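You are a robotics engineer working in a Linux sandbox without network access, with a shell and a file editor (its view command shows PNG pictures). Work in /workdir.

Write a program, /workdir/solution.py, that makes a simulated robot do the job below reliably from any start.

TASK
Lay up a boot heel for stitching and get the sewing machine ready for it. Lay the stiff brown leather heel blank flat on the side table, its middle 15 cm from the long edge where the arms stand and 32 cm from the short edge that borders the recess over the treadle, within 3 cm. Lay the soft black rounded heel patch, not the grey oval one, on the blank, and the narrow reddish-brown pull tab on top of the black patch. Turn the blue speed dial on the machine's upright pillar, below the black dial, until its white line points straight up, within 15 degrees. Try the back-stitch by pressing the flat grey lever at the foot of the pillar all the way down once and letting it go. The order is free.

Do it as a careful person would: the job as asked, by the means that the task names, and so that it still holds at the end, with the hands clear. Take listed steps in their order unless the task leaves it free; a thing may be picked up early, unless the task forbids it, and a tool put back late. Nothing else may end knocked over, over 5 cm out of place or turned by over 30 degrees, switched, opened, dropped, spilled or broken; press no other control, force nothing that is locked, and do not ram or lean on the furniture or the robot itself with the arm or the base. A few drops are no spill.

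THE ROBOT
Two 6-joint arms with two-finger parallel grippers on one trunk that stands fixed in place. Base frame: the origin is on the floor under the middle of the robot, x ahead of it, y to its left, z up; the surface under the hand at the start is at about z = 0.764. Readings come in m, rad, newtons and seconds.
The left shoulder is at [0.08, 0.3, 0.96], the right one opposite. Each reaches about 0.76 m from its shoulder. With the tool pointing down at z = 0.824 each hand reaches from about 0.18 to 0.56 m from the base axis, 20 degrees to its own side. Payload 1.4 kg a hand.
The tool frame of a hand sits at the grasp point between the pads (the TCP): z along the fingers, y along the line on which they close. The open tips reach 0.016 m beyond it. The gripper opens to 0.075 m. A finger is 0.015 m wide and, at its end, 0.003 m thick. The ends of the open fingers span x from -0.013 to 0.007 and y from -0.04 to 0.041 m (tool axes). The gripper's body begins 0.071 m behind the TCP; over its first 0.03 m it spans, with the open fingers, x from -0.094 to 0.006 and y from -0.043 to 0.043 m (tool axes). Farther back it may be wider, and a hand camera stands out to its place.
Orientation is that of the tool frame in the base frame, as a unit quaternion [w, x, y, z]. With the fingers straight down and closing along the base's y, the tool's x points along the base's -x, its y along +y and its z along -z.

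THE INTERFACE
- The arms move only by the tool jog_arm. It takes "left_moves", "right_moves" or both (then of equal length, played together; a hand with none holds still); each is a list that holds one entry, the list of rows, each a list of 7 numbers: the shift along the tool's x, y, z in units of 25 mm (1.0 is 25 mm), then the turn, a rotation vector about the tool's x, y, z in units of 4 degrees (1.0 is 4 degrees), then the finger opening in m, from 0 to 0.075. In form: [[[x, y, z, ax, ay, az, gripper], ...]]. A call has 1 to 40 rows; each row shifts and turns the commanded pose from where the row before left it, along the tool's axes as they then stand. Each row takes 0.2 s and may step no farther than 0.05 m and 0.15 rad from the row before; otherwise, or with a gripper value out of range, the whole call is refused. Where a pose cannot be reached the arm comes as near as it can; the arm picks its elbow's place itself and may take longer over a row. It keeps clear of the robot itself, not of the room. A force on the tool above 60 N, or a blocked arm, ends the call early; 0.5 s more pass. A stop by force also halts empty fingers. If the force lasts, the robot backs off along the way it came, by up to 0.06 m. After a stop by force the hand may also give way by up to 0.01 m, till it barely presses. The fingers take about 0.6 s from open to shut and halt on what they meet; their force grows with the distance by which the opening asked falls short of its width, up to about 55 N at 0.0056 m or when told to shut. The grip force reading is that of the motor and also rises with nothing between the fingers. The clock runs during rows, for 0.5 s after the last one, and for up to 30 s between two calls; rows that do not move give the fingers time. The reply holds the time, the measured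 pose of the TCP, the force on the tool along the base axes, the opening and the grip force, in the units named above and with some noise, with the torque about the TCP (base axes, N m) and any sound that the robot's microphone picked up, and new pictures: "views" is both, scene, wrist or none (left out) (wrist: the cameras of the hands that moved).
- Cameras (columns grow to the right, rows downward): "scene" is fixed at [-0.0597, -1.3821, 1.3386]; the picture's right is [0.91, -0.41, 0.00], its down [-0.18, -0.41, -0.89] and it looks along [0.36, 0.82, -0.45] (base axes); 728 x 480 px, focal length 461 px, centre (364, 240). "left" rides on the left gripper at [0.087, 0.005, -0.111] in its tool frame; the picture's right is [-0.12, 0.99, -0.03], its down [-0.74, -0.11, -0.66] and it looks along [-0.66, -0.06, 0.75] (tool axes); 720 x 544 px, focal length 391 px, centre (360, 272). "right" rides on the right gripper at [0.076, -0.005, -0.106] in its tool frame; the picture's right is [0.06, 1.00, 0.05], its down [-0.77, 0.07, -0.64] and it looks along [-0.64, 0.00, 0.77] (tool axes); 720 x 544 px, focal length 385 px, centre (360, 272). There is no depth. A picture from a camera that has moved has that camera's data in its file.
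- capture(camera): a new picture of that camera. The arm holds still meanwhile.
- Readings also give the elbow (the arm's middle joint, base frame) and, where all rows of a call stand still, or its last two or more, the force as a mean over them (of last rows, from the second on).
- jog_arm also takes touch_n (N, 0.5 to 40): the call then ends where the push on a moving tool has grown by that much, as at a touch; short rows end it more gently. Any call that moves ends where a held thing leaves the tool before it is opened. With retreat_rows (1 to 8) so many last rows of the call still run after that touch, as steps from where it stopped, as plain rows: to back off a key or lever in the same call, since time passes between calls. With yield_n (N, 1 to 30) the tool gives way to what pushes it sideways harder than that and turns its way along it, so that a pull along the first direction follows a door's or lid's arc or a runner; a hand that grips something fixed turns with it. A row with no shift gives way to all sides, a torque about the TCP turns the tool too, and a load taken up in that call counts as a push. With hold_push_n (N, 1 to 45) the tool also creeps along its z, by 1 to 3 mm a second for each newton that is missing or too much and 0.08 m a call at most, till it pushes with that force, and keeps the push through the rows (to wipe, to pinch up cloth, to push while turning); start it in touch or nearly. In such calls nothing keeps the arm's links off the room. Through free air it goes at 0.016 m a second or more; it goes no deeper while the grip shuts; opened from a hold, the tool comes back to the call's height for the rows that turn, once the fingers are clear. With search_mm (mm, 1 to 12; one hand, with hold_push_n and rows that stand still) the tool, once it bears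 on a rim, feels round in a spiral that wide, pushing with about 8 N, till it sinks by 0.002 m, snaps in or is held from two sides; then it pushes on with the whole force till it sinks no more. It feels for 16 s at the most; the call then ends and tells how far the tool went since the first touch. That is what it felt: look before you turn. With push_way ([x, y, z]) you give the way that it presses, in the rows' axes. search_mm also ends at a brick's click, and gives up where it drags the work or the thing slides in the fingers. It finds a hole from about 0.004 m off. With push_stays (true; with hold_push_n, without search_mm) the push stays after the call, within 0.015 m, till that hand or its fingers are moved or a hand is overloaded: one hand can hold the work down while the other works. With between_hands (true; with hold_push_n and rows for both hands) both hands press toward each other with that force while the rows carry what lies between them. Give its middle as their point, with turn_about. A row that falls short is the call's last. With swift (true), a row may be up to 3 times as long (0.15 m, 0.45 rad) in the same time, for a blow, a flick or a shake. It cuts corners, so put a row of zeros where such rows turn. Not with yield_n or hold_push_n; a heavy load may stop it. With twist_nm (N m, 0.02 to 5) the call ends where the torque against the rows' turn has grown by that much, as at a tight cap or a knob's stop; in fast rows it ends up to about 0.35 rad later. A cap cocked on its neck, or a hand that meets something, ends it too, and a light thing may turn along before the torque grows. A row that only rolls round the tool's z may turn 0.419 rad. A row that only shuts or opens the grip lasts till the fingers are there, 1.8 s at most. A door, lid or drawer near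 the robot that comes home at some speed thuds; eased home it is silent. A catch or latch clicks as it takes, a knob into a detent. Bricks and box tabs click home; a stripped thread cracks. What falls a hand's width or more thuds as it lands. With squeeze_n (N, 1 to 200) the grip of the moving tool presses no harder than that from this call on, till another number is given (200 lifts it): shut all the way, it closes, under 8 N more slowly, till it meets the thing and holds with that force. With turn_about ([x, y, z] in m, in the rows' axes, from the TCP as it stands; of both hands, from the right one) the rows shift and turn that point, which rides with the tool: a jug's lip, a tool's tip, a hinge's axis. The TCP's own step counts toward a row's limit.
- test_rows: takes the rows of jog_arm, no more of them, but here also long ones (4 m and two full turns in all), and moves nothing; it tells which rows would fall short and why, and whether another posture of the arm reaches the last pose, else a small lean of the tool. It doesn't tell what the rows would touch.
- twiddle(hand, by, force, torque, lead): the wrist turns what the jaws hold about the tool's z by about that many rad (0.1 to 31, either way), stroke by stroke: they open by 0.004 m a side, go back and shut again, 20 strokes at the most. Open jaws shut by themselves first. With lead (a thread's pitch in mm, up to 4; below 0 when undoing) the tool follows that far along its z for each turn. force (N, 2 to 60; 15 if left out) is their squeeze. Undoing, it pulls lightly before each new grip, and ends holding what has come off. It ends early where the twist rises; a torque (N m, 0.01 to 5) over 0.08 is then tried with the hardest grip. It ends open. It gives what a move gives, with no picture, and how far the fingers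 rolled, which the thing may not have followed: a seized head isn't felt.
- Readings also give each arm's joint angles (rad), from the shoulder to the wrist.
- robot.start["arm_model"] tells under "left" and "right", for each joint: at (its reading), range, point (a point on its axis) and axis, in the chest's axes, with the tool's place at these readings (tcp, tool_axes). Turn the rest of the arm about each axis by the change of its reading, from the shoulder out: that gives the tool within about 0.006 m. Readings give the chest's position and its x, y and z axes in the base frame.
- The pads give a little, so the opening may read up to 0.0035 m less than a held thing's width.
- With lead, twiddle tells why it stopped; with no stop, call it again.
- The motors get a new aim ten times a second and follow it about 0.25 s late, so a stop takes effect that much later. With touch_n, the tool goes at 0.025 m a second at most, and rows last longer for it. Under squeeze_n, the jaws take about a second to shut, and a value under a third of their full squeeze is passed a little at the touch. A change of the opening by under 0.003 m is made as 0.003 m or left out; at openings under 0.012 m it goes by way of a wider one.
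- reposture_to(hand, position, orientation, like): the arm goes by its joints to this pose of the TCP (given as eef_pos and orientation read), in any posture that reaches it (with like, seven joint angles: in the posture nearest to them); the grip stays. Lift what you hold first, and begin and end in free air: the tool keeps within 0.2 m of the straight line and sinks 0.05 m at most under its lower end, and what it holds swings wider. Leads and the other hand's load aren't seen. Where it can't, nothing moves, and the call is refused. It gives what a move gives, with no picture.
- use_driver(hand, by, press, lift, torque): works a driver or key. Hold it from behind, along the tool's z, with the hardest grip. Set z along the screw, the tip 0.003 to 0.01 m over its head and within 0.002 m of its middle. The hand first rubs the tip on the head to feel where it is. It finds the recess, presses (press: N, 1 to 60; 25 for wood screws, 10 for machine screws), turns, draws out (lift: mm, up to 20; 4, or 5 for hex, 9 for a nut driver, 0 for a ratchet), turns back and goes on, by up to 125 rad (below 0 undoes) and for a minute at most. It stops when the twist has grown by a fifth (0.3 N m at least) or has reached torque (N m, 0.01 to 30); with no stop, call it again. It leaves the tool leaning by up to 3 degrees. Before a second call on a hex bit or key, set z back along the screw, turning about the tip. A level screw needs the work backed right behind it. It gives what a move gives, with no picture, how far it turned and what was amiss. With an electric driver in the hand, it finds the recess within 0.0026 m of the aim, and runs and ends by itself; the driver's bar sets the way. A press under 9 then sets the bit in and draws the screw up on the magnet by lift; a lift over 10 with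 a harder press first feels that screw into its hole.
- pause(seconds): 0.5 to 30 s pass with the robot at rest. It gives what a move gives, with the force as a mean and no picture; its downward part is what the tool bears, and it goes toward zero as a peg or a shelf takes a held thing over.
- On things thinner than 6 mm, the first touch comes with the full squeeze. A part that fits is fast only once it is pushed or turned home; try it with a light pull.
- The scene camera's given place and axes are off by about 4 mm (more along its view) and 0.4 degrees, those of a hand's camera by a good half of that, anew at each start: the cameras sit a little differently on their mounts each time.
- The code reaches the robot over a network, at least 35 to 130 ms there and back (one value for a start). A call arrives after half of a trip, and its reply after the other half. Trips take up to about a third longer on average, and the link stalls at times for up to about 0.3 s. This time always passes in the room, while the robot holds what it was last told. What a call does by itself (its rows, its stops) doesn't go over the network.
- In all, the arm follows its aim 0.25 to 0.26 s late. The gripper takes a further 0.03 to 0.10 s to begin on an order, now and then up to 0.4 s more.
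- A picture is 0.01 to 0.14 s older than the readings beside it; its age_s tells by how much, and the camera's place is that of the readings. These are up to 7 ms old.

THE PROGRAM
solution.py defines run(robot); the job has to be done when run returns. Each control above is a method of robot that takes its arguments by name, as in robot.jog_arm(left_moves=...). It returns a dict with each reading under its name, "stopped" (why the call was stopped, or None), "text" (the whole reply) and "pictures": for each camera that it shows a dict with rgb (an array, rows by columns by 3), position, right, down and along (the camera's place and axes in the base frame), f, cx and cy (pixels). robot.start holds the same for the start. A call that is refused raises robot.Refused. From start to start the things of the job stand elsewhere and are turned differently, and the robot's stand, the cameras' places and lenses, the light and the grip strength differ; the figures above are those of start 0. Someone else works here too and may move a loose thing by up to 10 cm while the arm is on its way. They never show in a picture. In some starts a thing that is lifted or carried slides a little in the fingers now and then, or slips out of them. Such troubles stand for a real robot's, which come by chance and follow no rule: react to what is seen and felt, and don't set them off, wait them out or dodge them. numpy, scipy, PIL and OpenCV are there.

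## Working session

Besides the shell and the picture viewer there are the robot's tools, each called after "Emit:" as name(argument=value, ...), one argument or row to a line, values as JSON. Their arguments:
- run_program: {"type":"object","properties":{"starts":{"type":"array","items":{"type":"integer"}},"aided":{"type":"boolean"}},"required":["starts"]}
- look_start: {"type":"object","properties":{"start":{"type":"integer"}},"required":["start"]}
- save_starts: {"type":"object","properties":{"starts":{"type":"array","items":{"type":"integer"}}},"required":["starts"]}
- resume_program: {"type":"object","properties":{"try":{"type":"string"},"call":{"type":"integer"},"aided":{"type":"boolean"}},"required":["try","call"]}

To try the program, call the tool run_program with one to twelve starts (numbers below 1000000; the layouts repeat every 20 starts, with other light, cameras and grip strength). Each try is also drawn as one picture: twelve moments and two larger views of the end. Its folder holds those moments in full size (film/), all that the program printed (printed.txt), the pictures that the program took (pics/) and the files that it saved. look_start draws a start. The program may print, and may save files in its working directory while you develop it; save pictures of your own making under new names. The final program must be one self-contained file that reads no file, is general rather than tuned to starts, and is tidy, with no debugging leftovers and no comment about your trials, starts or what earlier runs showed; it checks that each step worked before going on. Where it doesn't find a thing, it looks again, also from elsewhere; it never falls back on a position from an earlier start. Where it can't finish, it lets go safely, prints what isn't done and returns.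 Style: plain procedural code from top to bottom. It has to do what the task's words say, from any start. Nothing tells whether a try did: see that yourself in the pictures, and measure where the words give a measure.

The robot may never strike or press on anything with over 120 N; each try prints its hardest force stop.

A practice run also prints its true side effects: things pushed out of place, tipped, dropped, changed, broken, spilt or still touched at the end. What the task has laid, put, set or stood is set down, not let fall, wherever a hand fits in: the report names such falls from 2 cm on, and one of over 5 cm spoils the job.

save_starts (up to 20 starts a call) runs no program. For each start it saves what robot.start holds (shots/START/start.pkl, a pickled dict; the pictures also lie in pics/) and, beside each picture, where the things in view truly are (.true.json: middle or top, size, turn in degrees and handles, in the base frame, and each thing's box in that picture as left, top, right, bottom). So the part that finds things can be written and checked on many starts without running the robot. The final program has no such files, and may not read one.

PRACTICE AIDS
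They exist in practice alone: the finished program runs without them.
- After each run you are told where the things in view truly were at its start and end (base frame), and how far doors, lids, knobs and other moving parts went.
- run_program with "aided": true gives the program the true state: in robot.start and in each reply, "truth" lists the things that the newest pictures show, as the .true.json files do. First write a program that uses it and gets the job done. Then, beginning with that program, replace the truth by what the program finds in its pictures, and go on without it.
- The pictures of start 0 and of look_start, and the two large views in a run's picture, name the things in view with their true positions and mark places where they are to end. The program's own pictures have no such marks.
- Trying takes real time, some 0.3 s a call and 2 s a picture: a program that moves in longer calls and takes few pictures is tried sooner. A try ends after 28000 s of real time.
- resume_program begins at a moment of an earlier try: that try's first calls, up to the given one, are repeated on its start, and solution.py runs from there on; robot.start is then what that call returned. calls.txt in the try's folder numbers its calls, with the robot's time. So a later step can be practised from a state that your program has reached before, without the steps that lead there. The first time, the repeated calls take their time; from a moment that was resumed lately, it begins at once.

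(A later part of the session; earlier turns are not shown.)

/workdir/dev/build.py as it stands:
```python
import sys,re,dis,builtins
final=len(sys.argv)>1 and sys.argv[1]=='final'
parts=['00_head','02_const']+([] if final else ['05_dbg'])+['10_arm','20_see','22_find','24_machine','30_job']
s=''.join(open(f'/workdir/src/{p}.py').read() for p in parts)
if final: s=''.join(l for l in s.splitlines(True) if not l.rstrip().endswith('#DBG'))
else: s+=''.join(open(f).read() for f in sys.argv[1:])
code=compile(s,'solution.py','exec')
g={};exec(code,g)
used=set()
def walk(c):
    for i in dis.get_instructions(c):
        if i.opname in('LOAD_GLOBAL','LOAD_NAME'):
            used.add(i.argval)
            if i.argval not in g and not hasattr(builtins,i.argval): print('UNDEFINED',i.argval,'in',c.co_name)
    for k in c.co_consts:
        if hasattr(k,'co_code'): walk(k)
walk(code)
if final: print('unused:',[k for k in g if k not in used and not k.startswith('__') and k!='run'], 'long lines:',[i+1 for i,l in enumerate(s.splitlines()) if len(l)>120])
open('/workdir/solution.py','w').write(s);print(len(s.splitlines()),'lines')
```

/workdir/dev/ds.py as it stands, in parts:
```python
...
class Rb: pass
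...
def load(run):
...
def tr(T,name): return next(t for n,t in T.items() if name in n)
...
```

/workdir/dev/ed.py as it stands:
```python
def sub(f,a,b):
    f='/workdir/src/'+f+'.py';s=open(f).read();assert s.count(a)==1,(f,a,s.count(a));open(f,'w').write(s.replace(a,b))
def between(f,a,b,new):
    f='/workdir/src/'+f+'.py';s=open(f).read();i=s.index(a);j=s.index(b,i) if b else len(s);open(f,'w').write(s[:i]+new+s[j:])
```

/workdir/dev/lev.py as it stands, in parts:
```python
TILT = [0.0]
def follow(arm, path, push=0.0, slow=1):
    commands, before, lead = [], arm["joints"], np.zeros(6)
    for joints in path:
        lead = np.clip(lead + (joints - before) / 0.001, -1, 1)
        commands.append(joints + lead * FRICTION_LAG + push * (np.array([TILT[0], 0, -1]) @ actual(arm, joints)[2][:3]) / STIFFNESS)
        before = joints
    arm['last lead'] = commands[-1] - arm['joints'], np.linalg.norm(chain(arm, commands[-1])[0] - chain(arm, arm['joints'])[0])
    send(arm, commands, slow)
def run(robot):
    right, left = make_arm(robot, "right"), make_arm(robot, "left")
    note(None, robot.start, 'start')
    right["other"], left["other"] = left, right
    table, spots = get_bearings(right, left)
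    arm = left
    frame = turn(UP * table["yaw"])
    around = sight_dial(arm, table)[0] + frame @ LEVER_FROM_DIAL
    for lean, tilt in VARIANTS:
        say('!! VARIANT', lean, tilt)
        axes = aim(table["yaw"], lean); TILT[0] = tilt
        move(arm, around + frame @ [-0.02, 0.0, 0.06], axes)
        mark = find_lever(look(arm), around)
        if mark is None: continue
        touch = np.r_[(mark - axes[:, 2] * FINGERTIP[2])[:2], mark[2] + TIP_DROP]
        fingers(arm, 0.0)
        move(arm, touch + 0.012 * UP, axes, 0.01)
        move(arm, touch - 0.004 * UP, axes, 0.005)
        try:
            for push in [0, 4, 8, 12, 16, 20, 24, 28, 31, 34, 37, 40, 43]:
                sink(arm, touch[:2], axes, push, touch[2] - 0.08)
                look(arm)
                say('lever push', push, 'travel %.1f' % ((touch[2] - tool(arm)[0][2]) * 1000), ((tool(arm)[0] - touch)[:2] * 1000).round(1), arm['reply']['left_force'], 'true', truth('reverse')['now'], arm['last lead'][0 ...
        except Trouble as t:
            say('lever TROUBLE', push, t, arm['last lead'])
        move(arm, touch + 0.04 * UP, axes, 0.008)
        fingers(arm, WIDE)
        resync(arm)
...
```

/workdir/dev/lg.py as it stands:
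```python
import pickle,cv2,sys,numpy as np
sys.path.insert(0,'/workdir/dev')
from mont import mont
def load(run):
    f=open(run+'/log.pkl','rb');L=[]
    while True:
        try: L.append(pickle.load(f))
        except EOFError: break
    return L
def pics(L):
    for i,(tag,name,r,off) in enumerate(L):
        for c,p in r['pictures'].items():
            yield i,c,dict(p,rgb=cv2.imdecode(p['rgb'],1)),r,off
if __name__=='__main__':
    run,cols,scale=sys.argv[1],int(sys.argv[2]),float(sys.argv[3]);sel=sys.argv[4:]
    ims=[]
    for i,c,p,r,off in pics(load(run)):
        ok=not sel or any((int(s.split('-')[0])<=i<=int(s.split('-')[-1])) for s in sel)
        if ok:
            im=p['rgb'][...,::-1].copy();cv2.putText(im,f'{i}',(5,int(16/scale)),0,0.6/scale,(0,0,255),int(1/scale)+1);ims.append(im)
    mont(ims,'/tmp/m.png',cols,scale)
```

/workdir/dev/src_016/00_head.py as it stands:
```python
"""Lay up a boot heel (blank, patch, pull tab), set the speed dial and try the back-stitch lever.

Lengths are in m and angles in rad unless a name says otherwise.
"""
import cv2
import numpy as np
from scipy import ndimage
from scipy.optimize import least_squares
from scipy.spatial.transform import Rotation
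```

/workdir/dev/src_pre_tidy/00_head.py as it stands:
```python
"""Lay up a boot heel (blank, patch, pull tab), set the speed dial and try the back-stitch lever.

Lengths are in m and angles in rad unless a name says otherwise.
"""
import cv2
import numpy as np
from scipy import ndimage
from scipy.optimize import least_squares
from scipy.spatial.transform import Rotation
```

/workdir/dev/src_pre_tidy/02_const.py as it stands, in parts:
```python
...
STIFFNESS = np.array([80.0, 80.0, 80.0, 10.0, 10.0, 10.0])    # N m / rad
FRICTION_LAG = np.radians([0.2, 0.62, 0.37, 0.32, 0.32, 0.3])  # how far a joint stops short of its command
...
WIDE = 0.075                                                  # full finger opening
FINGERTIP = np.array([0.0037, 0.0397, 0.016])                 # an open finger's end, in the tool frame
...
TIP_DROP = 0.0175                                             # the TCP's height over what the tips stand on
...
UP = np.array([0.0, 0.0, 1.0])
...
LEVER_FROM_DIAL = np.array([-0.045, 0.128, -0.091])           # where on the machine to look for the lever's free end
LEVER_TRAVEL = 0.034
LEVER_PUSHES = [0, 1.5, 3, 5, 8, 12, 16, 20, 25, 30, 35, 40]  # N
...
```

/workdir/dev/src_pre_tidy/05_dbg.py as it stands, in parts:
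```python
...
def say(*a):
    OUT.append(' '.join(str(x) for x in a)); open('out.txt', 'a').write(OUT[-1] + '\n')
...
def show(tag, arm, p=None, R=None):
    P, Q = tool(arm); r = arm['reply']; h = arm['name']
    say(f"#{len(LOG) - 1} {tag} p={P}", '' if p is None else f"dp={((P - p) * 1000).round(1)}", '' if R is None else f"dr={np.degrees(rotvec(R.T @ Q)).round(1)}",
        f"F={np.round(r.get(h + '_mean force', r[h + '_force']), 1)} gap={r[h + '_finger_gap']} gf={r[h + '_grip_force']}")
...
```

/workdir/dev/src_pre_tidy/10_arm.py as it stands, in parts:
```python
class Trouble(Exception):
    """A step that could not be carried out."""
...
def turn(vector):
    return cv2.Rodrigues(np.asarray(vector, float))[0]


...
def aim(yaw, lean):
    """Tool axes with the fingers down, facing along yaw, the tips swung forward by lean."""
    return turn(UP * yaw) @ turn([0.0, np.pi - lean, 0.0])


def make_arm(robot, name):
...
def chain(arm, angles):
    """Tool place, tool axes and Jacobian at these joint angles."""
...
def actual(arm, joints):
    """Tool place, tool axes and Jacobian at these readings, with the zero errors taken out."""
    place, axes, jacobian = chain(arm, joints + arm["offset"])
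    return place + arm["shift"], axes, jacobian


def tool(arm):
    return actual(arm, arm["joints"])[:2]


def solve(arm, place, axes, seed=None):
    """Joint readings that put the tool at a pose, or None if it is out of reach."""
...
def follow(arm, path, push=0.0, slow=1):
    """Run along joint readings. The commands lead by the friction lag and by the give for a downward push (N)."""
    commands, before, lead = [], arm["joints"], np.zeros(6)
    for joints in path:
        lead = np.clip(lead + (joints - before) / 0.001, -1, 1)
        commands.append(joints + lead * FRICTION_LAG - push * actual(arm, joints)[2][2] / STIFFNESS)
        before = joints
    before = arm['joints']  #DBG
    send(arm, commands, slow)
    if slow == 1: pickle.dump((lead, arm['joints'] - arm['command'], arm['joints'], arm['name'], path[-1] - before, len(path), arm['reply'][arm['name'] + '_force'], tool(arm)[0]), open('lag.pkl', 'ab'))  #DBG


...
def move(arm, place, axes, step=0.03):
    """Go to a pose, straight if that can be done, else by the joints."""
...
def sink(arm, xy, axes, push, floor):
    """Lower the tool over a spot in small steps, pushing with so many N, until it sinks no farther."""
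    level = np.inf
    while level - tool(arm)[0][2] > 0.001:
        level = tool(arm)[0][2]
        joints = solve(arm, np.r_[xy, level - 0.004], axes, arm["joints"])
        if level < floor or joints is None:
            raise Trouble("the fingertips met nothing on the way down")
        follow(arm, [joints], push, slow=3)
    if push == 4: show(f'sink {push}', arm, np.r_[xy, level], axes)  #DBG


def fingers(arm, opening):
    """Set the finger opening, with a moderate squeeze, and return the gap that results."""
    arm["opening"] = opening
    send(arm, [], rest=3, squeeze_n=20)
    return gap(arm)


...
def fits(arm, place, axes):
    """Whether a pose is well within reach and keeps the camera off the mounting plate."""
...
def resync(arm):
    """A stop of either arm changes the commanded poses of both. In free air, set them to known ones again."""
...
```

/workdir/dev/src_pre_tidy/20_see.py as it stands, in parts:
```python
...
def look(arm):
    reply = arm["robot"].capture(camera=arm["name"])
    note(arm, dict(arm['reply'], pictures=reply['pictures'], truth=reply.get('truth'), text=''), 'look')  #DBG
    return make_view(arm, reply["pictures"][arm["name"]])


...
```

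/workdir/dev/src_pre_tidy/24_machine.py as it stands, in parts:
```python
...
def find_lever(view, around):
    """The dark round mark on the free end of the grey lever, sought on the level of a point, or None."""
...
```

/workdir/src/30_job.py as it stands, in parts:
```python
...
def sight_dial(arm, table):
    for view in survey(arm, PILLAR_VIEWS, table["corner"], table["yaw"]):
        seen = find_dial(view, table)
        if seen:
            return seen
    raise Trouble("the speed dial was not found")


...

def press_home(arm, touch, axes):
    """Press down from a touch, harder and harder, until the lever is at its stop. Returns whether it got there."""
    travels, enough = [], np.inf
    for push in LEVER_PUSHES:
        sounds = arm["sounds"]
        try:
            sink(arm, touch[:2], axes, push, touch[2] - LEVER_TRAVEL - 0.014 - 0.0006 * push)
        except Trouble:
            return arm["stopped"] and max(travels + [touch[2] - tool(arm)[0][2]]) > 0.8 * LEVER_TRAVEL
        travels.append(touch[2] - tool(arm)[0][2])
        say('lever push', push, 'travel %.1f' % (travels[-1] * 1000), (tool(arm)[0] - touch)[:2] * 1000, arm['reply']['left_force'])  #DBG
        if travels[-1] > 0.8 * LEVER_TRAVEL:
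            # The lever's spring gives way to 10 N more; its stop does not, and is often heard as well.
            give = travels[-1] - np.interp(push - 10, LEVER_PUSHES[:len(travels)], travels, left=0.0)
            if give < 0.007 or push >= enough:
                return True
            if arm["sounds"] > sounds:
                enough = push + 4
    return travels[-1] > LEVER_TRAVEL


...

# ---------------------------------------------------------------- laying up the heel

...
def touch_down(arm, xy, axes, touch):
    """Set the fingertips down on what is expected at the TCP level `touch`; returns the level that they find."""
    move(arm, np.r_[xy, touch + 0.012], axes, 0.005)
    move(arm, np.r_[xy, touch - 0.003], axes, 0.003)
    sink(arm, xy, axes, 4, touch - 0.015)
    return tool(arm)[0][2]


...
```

Emit:
run_program(
  starts=[415],
  aided=true,
)

```text
start 415: the program ran to its end; ended at 231 s after 186 calls; force stops 0; side effects: none; picture: runs/020_start415/film.png
truly, at the start (base frame, m): speed dial middle [0.587, 0.142, 0.938], turned to 55.0 degrees (shut -60.0, open 60.0); reverse lever middle [0.558, 0.201, 0.84], turned to -0.0 degrees (shut 0.0, open 14.0); flat heel counter blank middle [0.262, 0.038, 0.765], turned -5.0 degrees; front of the side table top [0.218, -0.543, 0.763], turned -95.0 degrees; black heel patch middle [0.47, -0.023, 0.764], its own corners [[0.429, 0.01, 0.764], [0.424, -0.049, 0.764], [0.511, -0.049, 0.764], [0.515, -0.005, 0.764]], 100% lying open; brown pull tab middle [0.461, -0.233, 0.764], its own corners [[0.4, -0.214, 0.764], [0.398, -0.241, 0.764], [0.522, -0.252, 0.764], [0.524, -0.225, 0.764]], 100% lying open; boot buckle middle [0.583, -0.426, 0.825], turned -59.0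 degrees; grey toe patch middle [0.203, -0.421, 0.764], its own corners [[0.161, -0.388, 0.764], [0.161, -0.454, 0.764], [0.246, -0.444, 0.764], [0.246, -0.399, 0.764]], 100% lying open; stitch length dial middle [0.589, 0.172, 1.023], turned to 0.0 degrees (shut -60.0, open 60.0); boot buckle middle [0.667, -0.384, 0.829], turned -75.0 degrees; spare boot upper middle [0.643, -0.467, 0.791], its own corners [[0.394, -0.397, 0.768], [0.381, -0.645, 0.764], [0.891, -0.546, 0.764], [0.783, -0.332, 0.764]], 93% lying open; red bobbin middle [0.594, -0.059, 0.772], turned -100.0 degrees; white bobbin middle [0.635, -0.066, 0.772], turned -100.0 degrees; knee lifter middle [0.547, 0.264, 0.563], turned to -0.0 degrees (shut 0.0, open 14.0); grey bobbin middle [0.6, -0.021, 0.772], turned -100.0 degrees; black bobbin middle [0.607, 0.016, 0.772], turned -100.0 degrees
truly, at the end (base frame, m): speed dial middle [0.587, 0.142, 0.938], turned to 55.0 degrees (shut -60.0, open 60.0); reverse lever middle [0.558, 0.201, 0.84], turned to -0.0 degrees (shut 0.0, open 14.0); flat heel counter blank middle [0.262, 0.038, 0.765], turned -5.0 degrees; front of the side table top [0.218, -0.543, 0.763], turned -95.0 degrees; black heel patch middle [0.47, -0.023, 0.764], its own corners [[0.429, 0.01, 0.764], [0.424, -0.049, 0.764], [0.511, -0.049, 0.764], [0.515, -0.005, 0.764]], 100% lying open; brown pull tab middle [0.461, -0.233, 0.764], its own corners [[0.4, -0.214, 0.764], [0.398, -0.241, 0.764], [0.522, -0.252, 0.764], [0.524, -0.225, 0.764]], 100% lying open; stitch length dial middle [0.589, 0.172, 1.023], turned to 0.0 degrees (shut -60.0, open 60.0); grey toe patch middle [0.203, -0.421, 0.764], its own corners [[0.161, -0.388, 0.764], [0.161, -0.454, 0.764], [0.246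, -0.444, 0.764], [0.246, -0.399, 0.764]], 100% lying open; boot buckle middle [0.583, -0.426, 0.825], turned -59.0 degrees; lid of the mint box middle [0.788, 0.13, 0.848], turned to -0.0 degrees (shut 0.0, open 110.0); black bobbin middle [0.607, 0.016, 0.772], turned -100.0 degrees; mint spares box middle [0.788, 0.13, 0.804], turned -105.0 degrees; empty bobbin middle [0.648, 0.009, 0.772], turned -100.0 degrees; grey bobbin middle [0.6, -0.021, 0.772], turned -100.0 degrees; handwheel middle [0.638, 0.063, 1.138], turned to 0.0 degrees (shut 0.0, open 360.0); spare boot upper middle [0.643, -0.467, 0.791], its own corners [[0.394, -0.397, 0.768], [0.381, -0.645, 0.764], [0.891, -0.546, 0.764], [0.783, -0.332, 0.764]], 93% lying open
truly, parts that move: speed dial turns from -60 (shut) to 60 (open) degrees: 55 at the start, 55 to 55 on the way, 55 at the end; reverse lever turns from 0 (shut) to 14 (open) degrees: -0 at the start, -0 to 14 on the way, -0 at the end; stitch length dial turns from -60 (shut) to 60 (open) degrees: 0 at the start, 0 to 0 on the way, 0 at the end; knee lifter turns from 0 (shut) to 14 (open) degrees: -0 at the start, -0 to -0 on the way, -0 at the end; winder spindle turns from 0 (shut) to 360 (open) degrees: 0 at the start, 0 to 0 on the way, 0 at the end; green winder key slides from 0 (shut) to 2 (open) mm: -0 at the start, -0 to -0 on the way, -0 at the end; handwheel turns from 0 (shut) to 360 (open) degrees: 0 at the start, 0 to 0 on the way, 0 at the end; hook cover turns from 0 (shut) to 120 (open) degrees: -0 at the start, -0 to -0 on the way, -0 at the end
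```

```bash
cd /workdir && grep "lever\|!!" runs/020_start415/out.txt | cut -c1-220
```

```text
!! VARIANT 0.65 0.15
lever contrast 2.03 [-9.  -1.5  0. ]
lever push 0 travel 5.1 [ 0.6 -1.3] [2.3, 1.1, 2.3] true -0.0 [ 0.    0.02  0.02 -0.03  0.01  0.  ] 0.010
lever push 4 travel 6.1 [0.7 0.3] [-4.6, 0.3, 7.0] true -0.0 [-0.01  0.04  0.03  0.01  0.01  0.  ] 0.033
lever push 8 travel 7.1 [ 0.6 -0.5] [-3.5, 0.9, 12.2] true -0.0 [ 0.    0.06  0.04  0.05  0.01 -0.01] 0.054
lever push 12 travel 10.9 [0.6 1.7] [-4.0, 0.2, 16.1] true 1.2 [-0.01  0.08  0.05  0.08  0.01 -0.  ] 0.076
lever push 16 travel 18.5 [-0.7 -1.4] [-4.9, 1.2, 19.6] true 3.5 [ 0.    0.11  0.06  0.11  0.01 -0.01] 0.096
lever push 20 travel 25.7 [-1.7  0.3] [-6.4, 1.0, 23.5] true 5.7 [-0.01  0.13  0.08  0.13  0.   -0.01] 0.116
lever push 24 travel 39.4 [-5.2  0.7] [-8.9, 1.1, 29.3] true 8.6 [-0.01  0.15  0.09  0.14  0.01 -0.01] 0.133
lever push 28 travel 47.7 [-7.1 -0.6] [-8.6, 1.9, 34.5] true 11.0 [-0.01  0.18  0.1   0.16  0.03 -0.01] 0.153
lever push 31 travel 50.8 [-6.8 -0.7] [-11.5, 0.5, 36.3] true 12.2 [-0.01  0.19  0.1   0.19  0.03 -0.01] 0.164
   !! 69 heard: thud
lever push 34 travel 56.2 [-7.4 -3.2] [-12.0, 0.7, 40.9] true 14.0 [ 0.    0.21  0.11  0.2   0.03 -0.01] 0.181
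lever push 37 travel 57.4 [-7.7 -1.3] [-12.1, 1.2, 44.2] true 14.0 [-0.    0.22  0.12  0.23  0.04 -0.01] 0.195
lever push 40 travel 58.4 [-8.5 -1.3] [-12.6, 1.9, 47.6] true 14.0 [-0.01  0.24  0.13  0.25  0.04 -0.01] 0.209
   !! 78 stopped in row 3 (left hand): the arm was blocked (hand on something outside); the commanded pose is now the measured one
lever TROUBLE 43 the left arm stopped: stopped in row 3 (left hand): the arm was blocked (hand on something outside); the commanded pose is now the measured one (array([-0.001 ,  0.2547,  0.1413,  0.2687,  0.0398, -0.012
!! VARIANT 0.5 0.0
lever contrast 2.00 [-8.5 -0.5  0. ]
lever push 0 travel 4.2 [-0.  -1.2] [0.2, -0.1, 3.8] true -0.0 [ 0.    0.02  0.02 -0.02 -0.    0.01] 0.011
lever push 4 travel 5.3 [-0.5 -1.1] [-1.0, 0.4, 7.5] true -0.0 [ 0.01  0.04  0.03  0.01 -0.    0.01] 0.032
lever push 8 travel 6.7 [-0.9 -0.5] [0.1, 1.1, 13.7] true 0.1 [ 0.    0.06  0.04  0.04 -0.01  0.01] 0.054
lever push 12 travel 10.2 [-1. -1.] [-1.7, 0.8, 15.9] true 1.0 [0.   0.08 0.06 0.07 0.   0.01] 0.075
lever push 16 travel 18.8 [-2.5  0.6] [-3.4, 0.0, 20.1] true 3.8 [-0.01  0.11  0.07  0.09 -0.    0.01] 0.096
lever push 20 travel 28.6 [-4.8  0.5] [-5.3, -0.1, 25.3] true 6.6 [-0.01  0.13  0.08  0.11  0.   -0.01] 0.115
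lever push 24 travel 39.5 [-7.3 -1.5] [-3.7, 0.8, 28.6] true 8.8 [0.   0.16 0.1  0.13 0.01 0.01] 0.134
lever push 28 travel 46.1 [-8.2 -0.1] [-4.3, 0.7, 32.5] true 10.8 [-0.01  0.18  0.12  0.15  0.02 -0.01] 0.155
lever push 31 travel 50.6 [-8.7 -1. ] [-3.9, -0.3, 36.7] true 12.2 [-0.    0.2   0.13  0.18  0.02 -0.01] 0.170
   !! 122 heard: thud
lever push 34 travel 55.2 [-9.5 -1.8] [-5.8, -0.2, 37.8] true 13.7 [-0.01  0.22  0.12  0.2   0.02 -0.01] 0.180
lever push 37 travel 57.3 [-9.9 -1.8] [-3.4, -0.6, 41.6] true 14.0 [-0.    0.23  0.15  0.21  0.03 -0.01] 0.198
   !! 128 stopped in row 3 (left hand): the arm was blocked (hand on something outside); the commanded pose is now the measured one
lever TROUBLE 40 the left arm stopped: stopped in row 3 (left hand): the arm was blocked (hand on something outside); the commanded pose is now the measured one (array([-0.0047,  0.2454,  0.1581,  0.2362,  0.0266, -0.007
!! VARIANT 0.55 0.1
lever contrast 1.99 [-7. -2.  0.]
lever push 0 travel 4.1 [0.2 0.4] [-0.8, 0.5, 4.3] true -0.0 [-0.    0.02  0.01 -0.02 -0.   -0.  ] 0.011
lever push 4 travel 6.0 [-0.4  1.2] [-0.7, -0.2, 8.2] true -0.0 [-0.01  0.04  0.03  0.01  0.   -0.  ] 0.031
lever push 8 travel 7.1 [-1.   1.2] [-2.4, -0.2, 11.9] true -0.0 [-0.01  0.06  0.04  0.03 -0.   -0.01] 0.051
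lever push 12 travel 10.6 [-1.4  1.4] [-3.6, -0.1, 15.5] true 0.8 [-0.01  0.09  0.04  0.06  0.    0.01] 0.069
lever push 16 travel 17.7 [-1.9 -0.6] [-4.2, -0.3, 19.9] true 3.4 [ 0.01  0.11  0.06  0.08  0.   -0.  ] 0.091
lever push 20 travel 25.6 [-2.4 -0.6] [-6.5, 0.5, 24.0] true 6.1 [ 0.01  0.13  0.07  0.11  0.01 -0.01] 0.108
lever push 24 travel 39.3 [-6.3 -0.5] [-5.5, -0.2, 28.9] true 8.5 [ 0.01  0.15  0.09  0.11  0.01 -0.01] 0.127
lever push 28 travel 45.5 [-7.3  0.7] [-6.0, -0.2, 33.4] true 10.9 [-0.01  0.18  0.1   0.13  0.02 -0.01] 0.146
lever push 31 travel 51.2 [-8.4 -0.5] [-6.5, -0.6, 36.8] true 12.4 [-0.01  0.19  0.11  0.14  0.02 -0.01] 0.159
   !! 174 heard: thud
lever push 34 travel 54.2 [-8.2 -1.6] [-8.8, 0.5, 40.1] true 13.6 [ 0.    0.21  0.12  0.16  0.03 -0.01] 0.173
lever push 37 travel 56.2 [-8.8 -2. ] [-5.6, 0.1, 43.1] true 14.0 [ 0.    0.23  0.13  0.18  0.03 -0.01] 0.187
lever push 40 travel 57.5 [-9.4 -1.9] [-6.2, 0.4, 46.5] true 14.0 [ 0.    0.24  0.14  0.2   0.03 -0.01] 0.200
lever push 43 travel 57.8 [-9.  -0.1] [-8.7, -0.4, 49.4] true 14.0 [-0.01  0.26  0.15  0.22  0.03 -0.01] 0.213
```

```bash
cd /workdir && cat > /tmp/r.py <<'EOF'
exec(open('/workdir/dev/ds.py').read())
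import json
L=lg.load('runs/019_start415');rb=Rb();rb.start=L[0][2];arm=make_arm(rb,'left')
for s in range(20):
    T={}
    for f in glob.glob(f'shots/{s}/pics/*.true.json'):
        j=json.load(open(f)); 
        for t in (j if isinstance(j,list) else next(v for v in j.values() if isinstance(v,list) and v and isinstance(v[0],dict))): T[t['name']]=t
    y=np.radians(tr(T,'blank')['yaw']); o=np.array(tr(T,'reverse')['pivot']); o[2]=tr(T,'blank')['centre'][2]-0.002
    mark=o+turn(UP*y)@[-0.049,0.142,0.082]
    for lean in (0.5,0.55,0.6,0.65,0.7):
        ax=aim(y,lean)
        if all(fits(arm,mark+UP*dz-ax[:,2]*0.016,ax) for dz in (0.045,0,-0.06)): break
    row=[]
    for le in (lean,0.65):
      ax=aim(y,le)
      q=solve(arm,mark-UP*0.058-ax[:,2]*0.016,ax)
      for tilt in (0.0,0.1,0.15,0.2,0.25,0.3):
        ps=np.arange(20,70,0.5)
        ld=[np.linalg.norm(chain(arm,q+p*((turn(UP*y)@[tilt,0,-1])@actual(arm,q)[2][:3])/STIFFNESS)[0]-chain(arm,q)[0]) for p in ps]
        row.append(np.interp(0.205,ld,ps))
    print(s,mark.round(3),lean,np.round(row))
EOF
python3 /tmp/r.py; grep -h "blocked" runs/0*/out.txt | cut -c1-150 | head; grep -l "blocked" runs/0*/out.txt
```

```text
0 [0.57 0.24 0.85] 0.5 [36. 41. 44. 47. 51. 55. 31. 35. 37. 39. 42. 45.]
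1 [0.55 0.32 0.85] 0.5 [38. 43. 46. 50. 54. 59. 32. 36. 38. 41. 44. 48.]
2 [0.54 0.36 0.85] 0.5 [39. 44. 48. 52. 56. 61. 32. 37. 39. 42. 46. 49.]
3 [0.61 0.25 0.84] 0.5 [33. 37. 39. 42. 44. 47. 28. 32. 33. 35. 38. 40.]
4 [0.53 0.31 0.84] 0.5 [40. 46. 50. 54. 59. 65. 33. 38. 41. 44. 48. 52.]
5 [0.58 0.32 0.84] 0.5 [36. 41. 43. 46. 50. 54. 30. 34. 36. 39. 42. 45.]
6 [0.53 0.3  0.85] 0.5 [40. 46. 50. 54. 59. 65. 33. 38. 41. 44. 47. 52.]
7 [0.56 0.33 0.83] 0.5 [37. 42. 46. 49. 53. 58. 31. 35. 38. 41. 44. 48.]
8 [0.58 0.21 0.84] 0.5 [35. 39. 42. 45. 48. 51. 30. 33. 35. 38. 40. 43.]
9 [0.54 0.33 0.84] 0.5 [38. 44. 47. 51. 56. 61. 32. 36. 39. 42. 46. 50.]
10 [0.6  0.21 0.85] 0.5 [34. 38. 40. 42. 45. 48. 29. 32. 34. 36. 38. 41.]
11 [0.58 0.29 0.84] 0.5 [36. 40. 43. 46. 50. 54. 30. 34. 36. 39. 42. 45.]
12 [0.55 0.22 0.85] 0.5 [37. 43. 46. 49. 53. 57. 32. 36. 38. 41. 44. 47.]
13 [0.57 0.18 0.84] 0.5 [35. 39. 42. 45. 48. 51. 30. 33. 35. 38. 40. 43.]
14 [0.59 0.31 0.84] 0.5 [35. 39. 42. 45. 48. 52. 30. 33. 35. 38. 40. 43.]
15 [0.54 0.28 0.84] 0.5 [39. 44. 48. 52. 56. 61. 32. 37. 39. 42. 46. 50.]
16 [0.54 0.28 0.84] 0.5 [39. 45. 48. 53. 57. 63. 33. 37. 40. 43. 46. 51.]
17 [0.51 0.36 0.83] 0.5 [41. 48. 52. 57. 63. 70. 34. 39. 42. 46. 50. 55.]
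18 [0.58 0.2  0.84] 0.5 [35. 39. 42. 44. 48. 51. 30. 33. 35. 38. 40. 43.]
19 [0.61 0.21 0.84] 0.5 [33. 37. 39. 41. 44. 46. 28. 31. 33. 35. 37. 40.]
   !! 67 stops so far: 1 stopped in row 1 (left hand): the arm was blocked (hand on something outside); the commanded pose is now the measured one
TROUBLE the left arm stopped: stopped in row 1 (left hand): the arm was blocked (hand on something outside); the commanded pose is now the measured on
   !! 95 stops so far: 2 stopped in row 1 (left hand): the arm was blocked (hand on something outside); the commanded pose is now the measured one
TROUBLE the left arm stopped: stopped in row 1 (left hand): the arm was blocked (hand on something outside); the commanded pose is now the measured on
   !! 76 heard: thud stopped in row 3 (left hand): the arm was blocked (hand on something outside); the commanded pose is now the measured one
   !! 78 stopped in row 3 (left hand): the arm was blocked (hand on something outside); the commanded pose is now the measured one
lever TROUBLE 43 the left arm stopped: stopped in row 3 (left hand): the arm was blocked (hand on something outside); the commanded pose is now the me
   !! 128 stopped in row 3 (left hand): the arm was blocked (hand on something outside); the commanded pose is now the measured one
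lever TROUBLE 40 the left arm stopped: stopped in row 3 (left hand): the arm was blocked (hand on something outside); the commanded pose is now the me
runs/012_start202/out.txt
runs/019_start415/out.txt
runs/020_start415/out.txt
```

```bash
cd /workdir
cat > /tmp/e.py <<'EOF'
exec(open('/workdir/dev/ed.py').read())
sub('10_arm','''def follow(arm, path, push=0.0, slow=1):
    """Run along joint readings. The commands lead by the friction lag and by the give for a downward push (N)."""''',
'''def follow(arm, path, push=(0.0, 0.0, 0.0), slow=1):
    """Run along joint readings. The commands lead by the friction lag and by the joints' give under a push (N)."""''')
sub('10_arm','joints + lead * FRICTION_LAG - push * actual(arm, joints)[2][2] / STIFFNESS','joints + lead * FRICTION_LAG + push @ actual(arm, joints)[2][:3] / STIFFNESS')
sub('10_arm','in small steps, pushing with so many N, until','in small steps, keeping up a push (N), until')
sub('10_arm',"if push == 4: show(f'sink {push}'","if push[2] == -4: show(f'sink 4'")
sub('30_job','push=2)','-2 * UP)')
sub('30_job','sink(arm, xy, axes, 4, touch - 0.015)','sink(arm, xy, axes, -4 * UP, touch - 0.015)')
between('30_job','def press_home(','# ---------------------------------------------------------------- laying up','''def press_home(arm, touch, axes, way):
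    """Press down from a touch, harder and harder. Tells whether the lever came "home", fell "short" or was "missed"."""
    travels, enough = [], np.inf
    for push in LEVER_PUSHES:
        sounds = arm["sounds"]
        try:
            sink(arm, touch[:2], axes, push * way, touch[2] - LEVER_TRAVEL - 0.014 - 0.0006 * push)
        except Trouble:
            deep = max(travels + [touch[2] - tool(arm)[0][2]]) > 0.8 * LEVER_TRAVEL
            return "home" if arm["stopped"] and deep else "missed"
        travels.append(touch[2] - tool(arm)[0][2])
        say('lever push', push, 'travel %.1f' % (travels[-1] * 1000), (tool(arm)[0] - touch)[:2] * 1000, arm['reply']['left_force'])  #DBG
        if travels[-1] > 0.8 * LEVER_TRAVEL:
            # The lever's spring gives way to 10 N more; its stop does not, and is often heard as well.
            give = travels[-1] - np.interp(push - 10, LEVER_PUSHES[:len(travels)], travels, left=0.0)
            if give < 0.007 or push >= enough:
                return "home"
            if arm["sounds"] > sounds:
                enough = push + 3
        if np.linalg.norm(chain(arm, arm["command"])[0] - chain(arm, arm["joints"])[0]) > MOST_LEAD:
            break
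    return "short" if enough == np.inf else "home"


def try_lever(arm, table):
    """Press the back-stitch lever's free end down to its stop with shut fingers, once, and let it come up again."""
    frame, axes = turn(UP * table["yaw"]), aim(table["yaw"], 0.53)
    face = table["dial"] if "dial" in table else sight_dial(arm, table)[0]
    around = face + frame @ LEVER_FROM_DIAL
    for shift in ([-0.025, 0.0, 0.06], [-0.05, -0.03, 0.07], [-0.05, 0.02, 0.07]):
        if table["lever"] != "missed":
            break
        move(arm, around + frame @ shift, axes)
        mark = find_lever(look(arm), around)
        if mark is None:
            continue
        touch = np.r_[(mark - axes[:, 2] * FINGERTIP[2])[:2], mark[2] + TIP_DROP]
        fingers(arm, 0.0)
        move(arm, touch + 0.012 * UP, axes, 0.01)
        move(arm, touch - 0.004 * UP, axes, 0.005)
        table["lever"] = press_home(arm, touch, axes, frame @ LEVER_WAY)
        say('!! lever', table["lever"])  #DBG
        move(arm, touch + 0.04 * UP, axes, 0.008)
        fingers(arm, WIDE)
        resync(arm)
    move(arm, around + frame @ [-0.13, -0.05, 0.1], axes)
    if table["lever"] != "home":
        raise Trouble("the back-stitch lever could not be pressed all the way down")


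''')
EOF
python3 /tmp/e.py; grep -n "LEVER\|^WIDE\|ZERO_SPREAD =" src/02_const.py src/00_head.py; python3 dev/lv.py runs/020_start415 178 195
```

```text
src/02_const.py:5:ZERO_SPREAD = np.radians([0.3, 0.3, 0.3, 2.2, 2.0, 2.2])      # how far a joint's zero may be off
src/02_const.py:6:WIDE = 0.075                                                  # full finger opening
src/02_const.py:37:LEVER_FROM_DIAL = np.array([-0.045, 0.128, -0.091])           # where on the machine to look for the lever's free end
src/02_const.py:38:LEVER_TRAVEL = 0.034
src/02_const.py:39:LEVER_PUSHES = [0, 1.5, 3, 5, 8, 12, 16, 20, 25, 30, 35, 40]  # N
178 l 220.0 [537.2 272.1 794.3] lean 29.6 [-5.6, 0.1, 43.1] [-0.16, 0.2, -0.06] 0.0  [ 0.05  0.57  1.83  0.15  1.52 -0.1 ]
180 l 221.4 [536.7 273.6 793. ] lean 29.5 [-8.9, 0.7, 46.4] [-0.23, 0.24, -0.07] 0.0  [ 0.05  0.57  1.83  0.15  1.52 -0.1 ]
181 l 222.6 [536.6 272.3 793. ] lean 29.5 [-6.2, 0.4, 46.5] [-0.2, 0.22, -0.02] 0.0  [ 0.05  0.57  1.83  0.15  1.52 -0.1 ]
183 l 223.9 [537.  274.1 792.8] lean 29.6 [-8.7, -0.4, 49.4] [-0.16, 0.28, 0.0] 0.0  [ 0.05  0.57  1.83  0.15  1.52 -0.1 ]
185 l 228.9 [544.4 273.7 886.6] lean 30.9 [-3.1, 1.1, -2.7] [-0.01, -0.02, -0.06] 0.0  [ 0.05  0.43  1.65  0.45  1.53 -0.11]
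186 l 230.5 [545.6 273.7 889.2] lean 31.2 [0.1, 0.5, -1.4] [-0.07, -0.04, 0.03] 0.0749  [ 0.05  0.43  1.64  0.45  1.53 -0.11]Traceback (most recent call last):
  File "/workdir/dev/lv.py", line 5, in <module>
    tag,n,r,off=L[i]
                ~^^^
IndexError: list index out of range
```

```bash
cd /workdir && cat > /tmp/e.py <<'EOF'
exec(open('/workdir/dev/ed.py').read())
sub('02_const','LEVER_PUSHES = [0, 1.5, 3, 5, 8, 12, 16, 20, 25, 30, 35, 40]  # N\n',
'''LEVER_PUSHES = [0, 1.5, 3, 5, 8, 12, 16, 20, 24, 28, 31, 34, 37, 40, 43]  # N
LEVER_WAY = np.array([0.15, 0.0, -1.0])                       # a slight slant along the fingers spares the soft wrist
''')
sub('02_const','WIDE = 0.075 ','MOST_LEAD = 0.19                                              # a command much farther from the tool counts as a block\nWIDE = 0.075 ')
between('30_job','def press_home(','def try_lever(','''def press_home(arm, touch, axes, way):
    """Press down from a touch, harder and harder. Tells whether the lever came "home", fell "short" or was "missed"."""
    travels, enough, deep = [], np.inf, 0.8 * LEVER_TRAVEL
    for push in LEVER_PUSHES:
        sounds = arm["sounds"]
        try:
            sink(arm, touch[:2], axes, push * way, touch[2] - LEVER_TRAVEL - 0.014 - 0.0006 * push)
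        except Trouble:
            return "home" if arm["stopped"] and max(travels + [touch[2] - tool(arm)[0][2]]) > deep else "missed"
        travels.append(touch[2] - tool(arm)[0][2])
        say('lever push', push, 'travel %.1f' % (travels[-1] * 1000), (tool(arm)[0] - touch)[:2] * 1000, arm['reply']['left_force'])  #DBG
        if travels[-1] > deep:
            # The lever's spring gives way to 10 N more; its stop does not, and is often heard as well.
            give = travels[-1] - np.interp(push - 10, LEVER_PUSHES[:len(travels)], travels, left=0.0)
            if give < 0.007 or push >= enough:
                return "home"
            if arm["sounds"] > sounds:
                enough = push + 3
        if np.linalg.norm(chain(arm, arm["command"])[0] - chain(arm, arm["joints"])[0]) > MOST_LEAD:
            break
    if enough < np.inf:
        return "home"
    return "short" if travels[-1] > deep else "missed"


''')
sub('30_job','''    frame, axes = turn(UP * table["yaw"]), aim(table["yaw"], 0.53)
    face = table["dial"] if "dial" in table else sight_dial(arm, table)[0]
    around = face + frame @ LEVER_FROM_DIAL
''','''    frame = turn(UP * table["yaw"])
    face = table["dial"] if "dial" in table else sight_dial(arm, table)[0]
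    around = face + frame @ LEVER_FROM_DIAL
    for lean in (0.53, 0.59, 0.65, 0.72):  # as upright as the reach and the machine's pillar allow
        axes = aim(table["yaw"], lean)
        if fits(arm, around + 0.06 * UP, axes):
            break
''')
sub('30_job','if table["lever"] != "missed":','if table.get("lever") in ("home", "short"):')
sub('30_job','if table["lever"] != "home":','if table.get("lever") != "home":')
sub('30_job',"""say('!! lever', table["lever"])""","""say('!! lever', table["lever"], lean)""")
EOF
python3 /tmp/e.py; cat > dev/lev2.py <<'EOF'

def set_dial(*a): pass
def lay_up_heel(*a): pass
EOF
python3 dev/build.py final; python3 dev/build.py dev/lev2.py; cat > /tmp/r.py <<'EOF'
exec(open('/workdir/dev/ds.py').read())
import json
L=lg.load('runs/019_start415');rb=Rb();rb.start=L[0][2];arm=make_arm(rb,'left')
for s in range(20):
    T={}
    for f in glob.glob(f'shots/{s}/pics/*.true.json'):
        j=json.load(open(f)); 
        for t in (j if isinstance(j,list) else next(v for v in j.values() if isinstance(v,list) and v and isinstance(v[0],dict))): T[t['name']]=t
    y=np.radians(tr(T,'blank')['yaw']); o=np.array(tr(T,'reverse')['pivot']); o[2]=tr(T,'blank')['centre'][2]-0.002
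    mark=o+turn(UP*y)@[-0.045,0.138,0.082]
    print(s,[l for l in (0.53,0.59,0.65,0.72) if fits(arm,mark+0.06*UP,aim(y,l))][0],end='; ')
EOF
python3 /tmp/r.py
```

```text
unused: [] long lines: []
983 lines
1044 lines
0 0.53; 1 0.53; 2 0.53; 3 0.53; 4 0.53; 5 0.53; 6 0.53; 7 0.53; 8 0.53; 9 0.53; 10 0.53; 11 0.53; 12 0.53; 13 0.53; 14 0.53; 15 0.53; 16 0.53; 17 0.53; 18 0.53; 19 0.53; 
```

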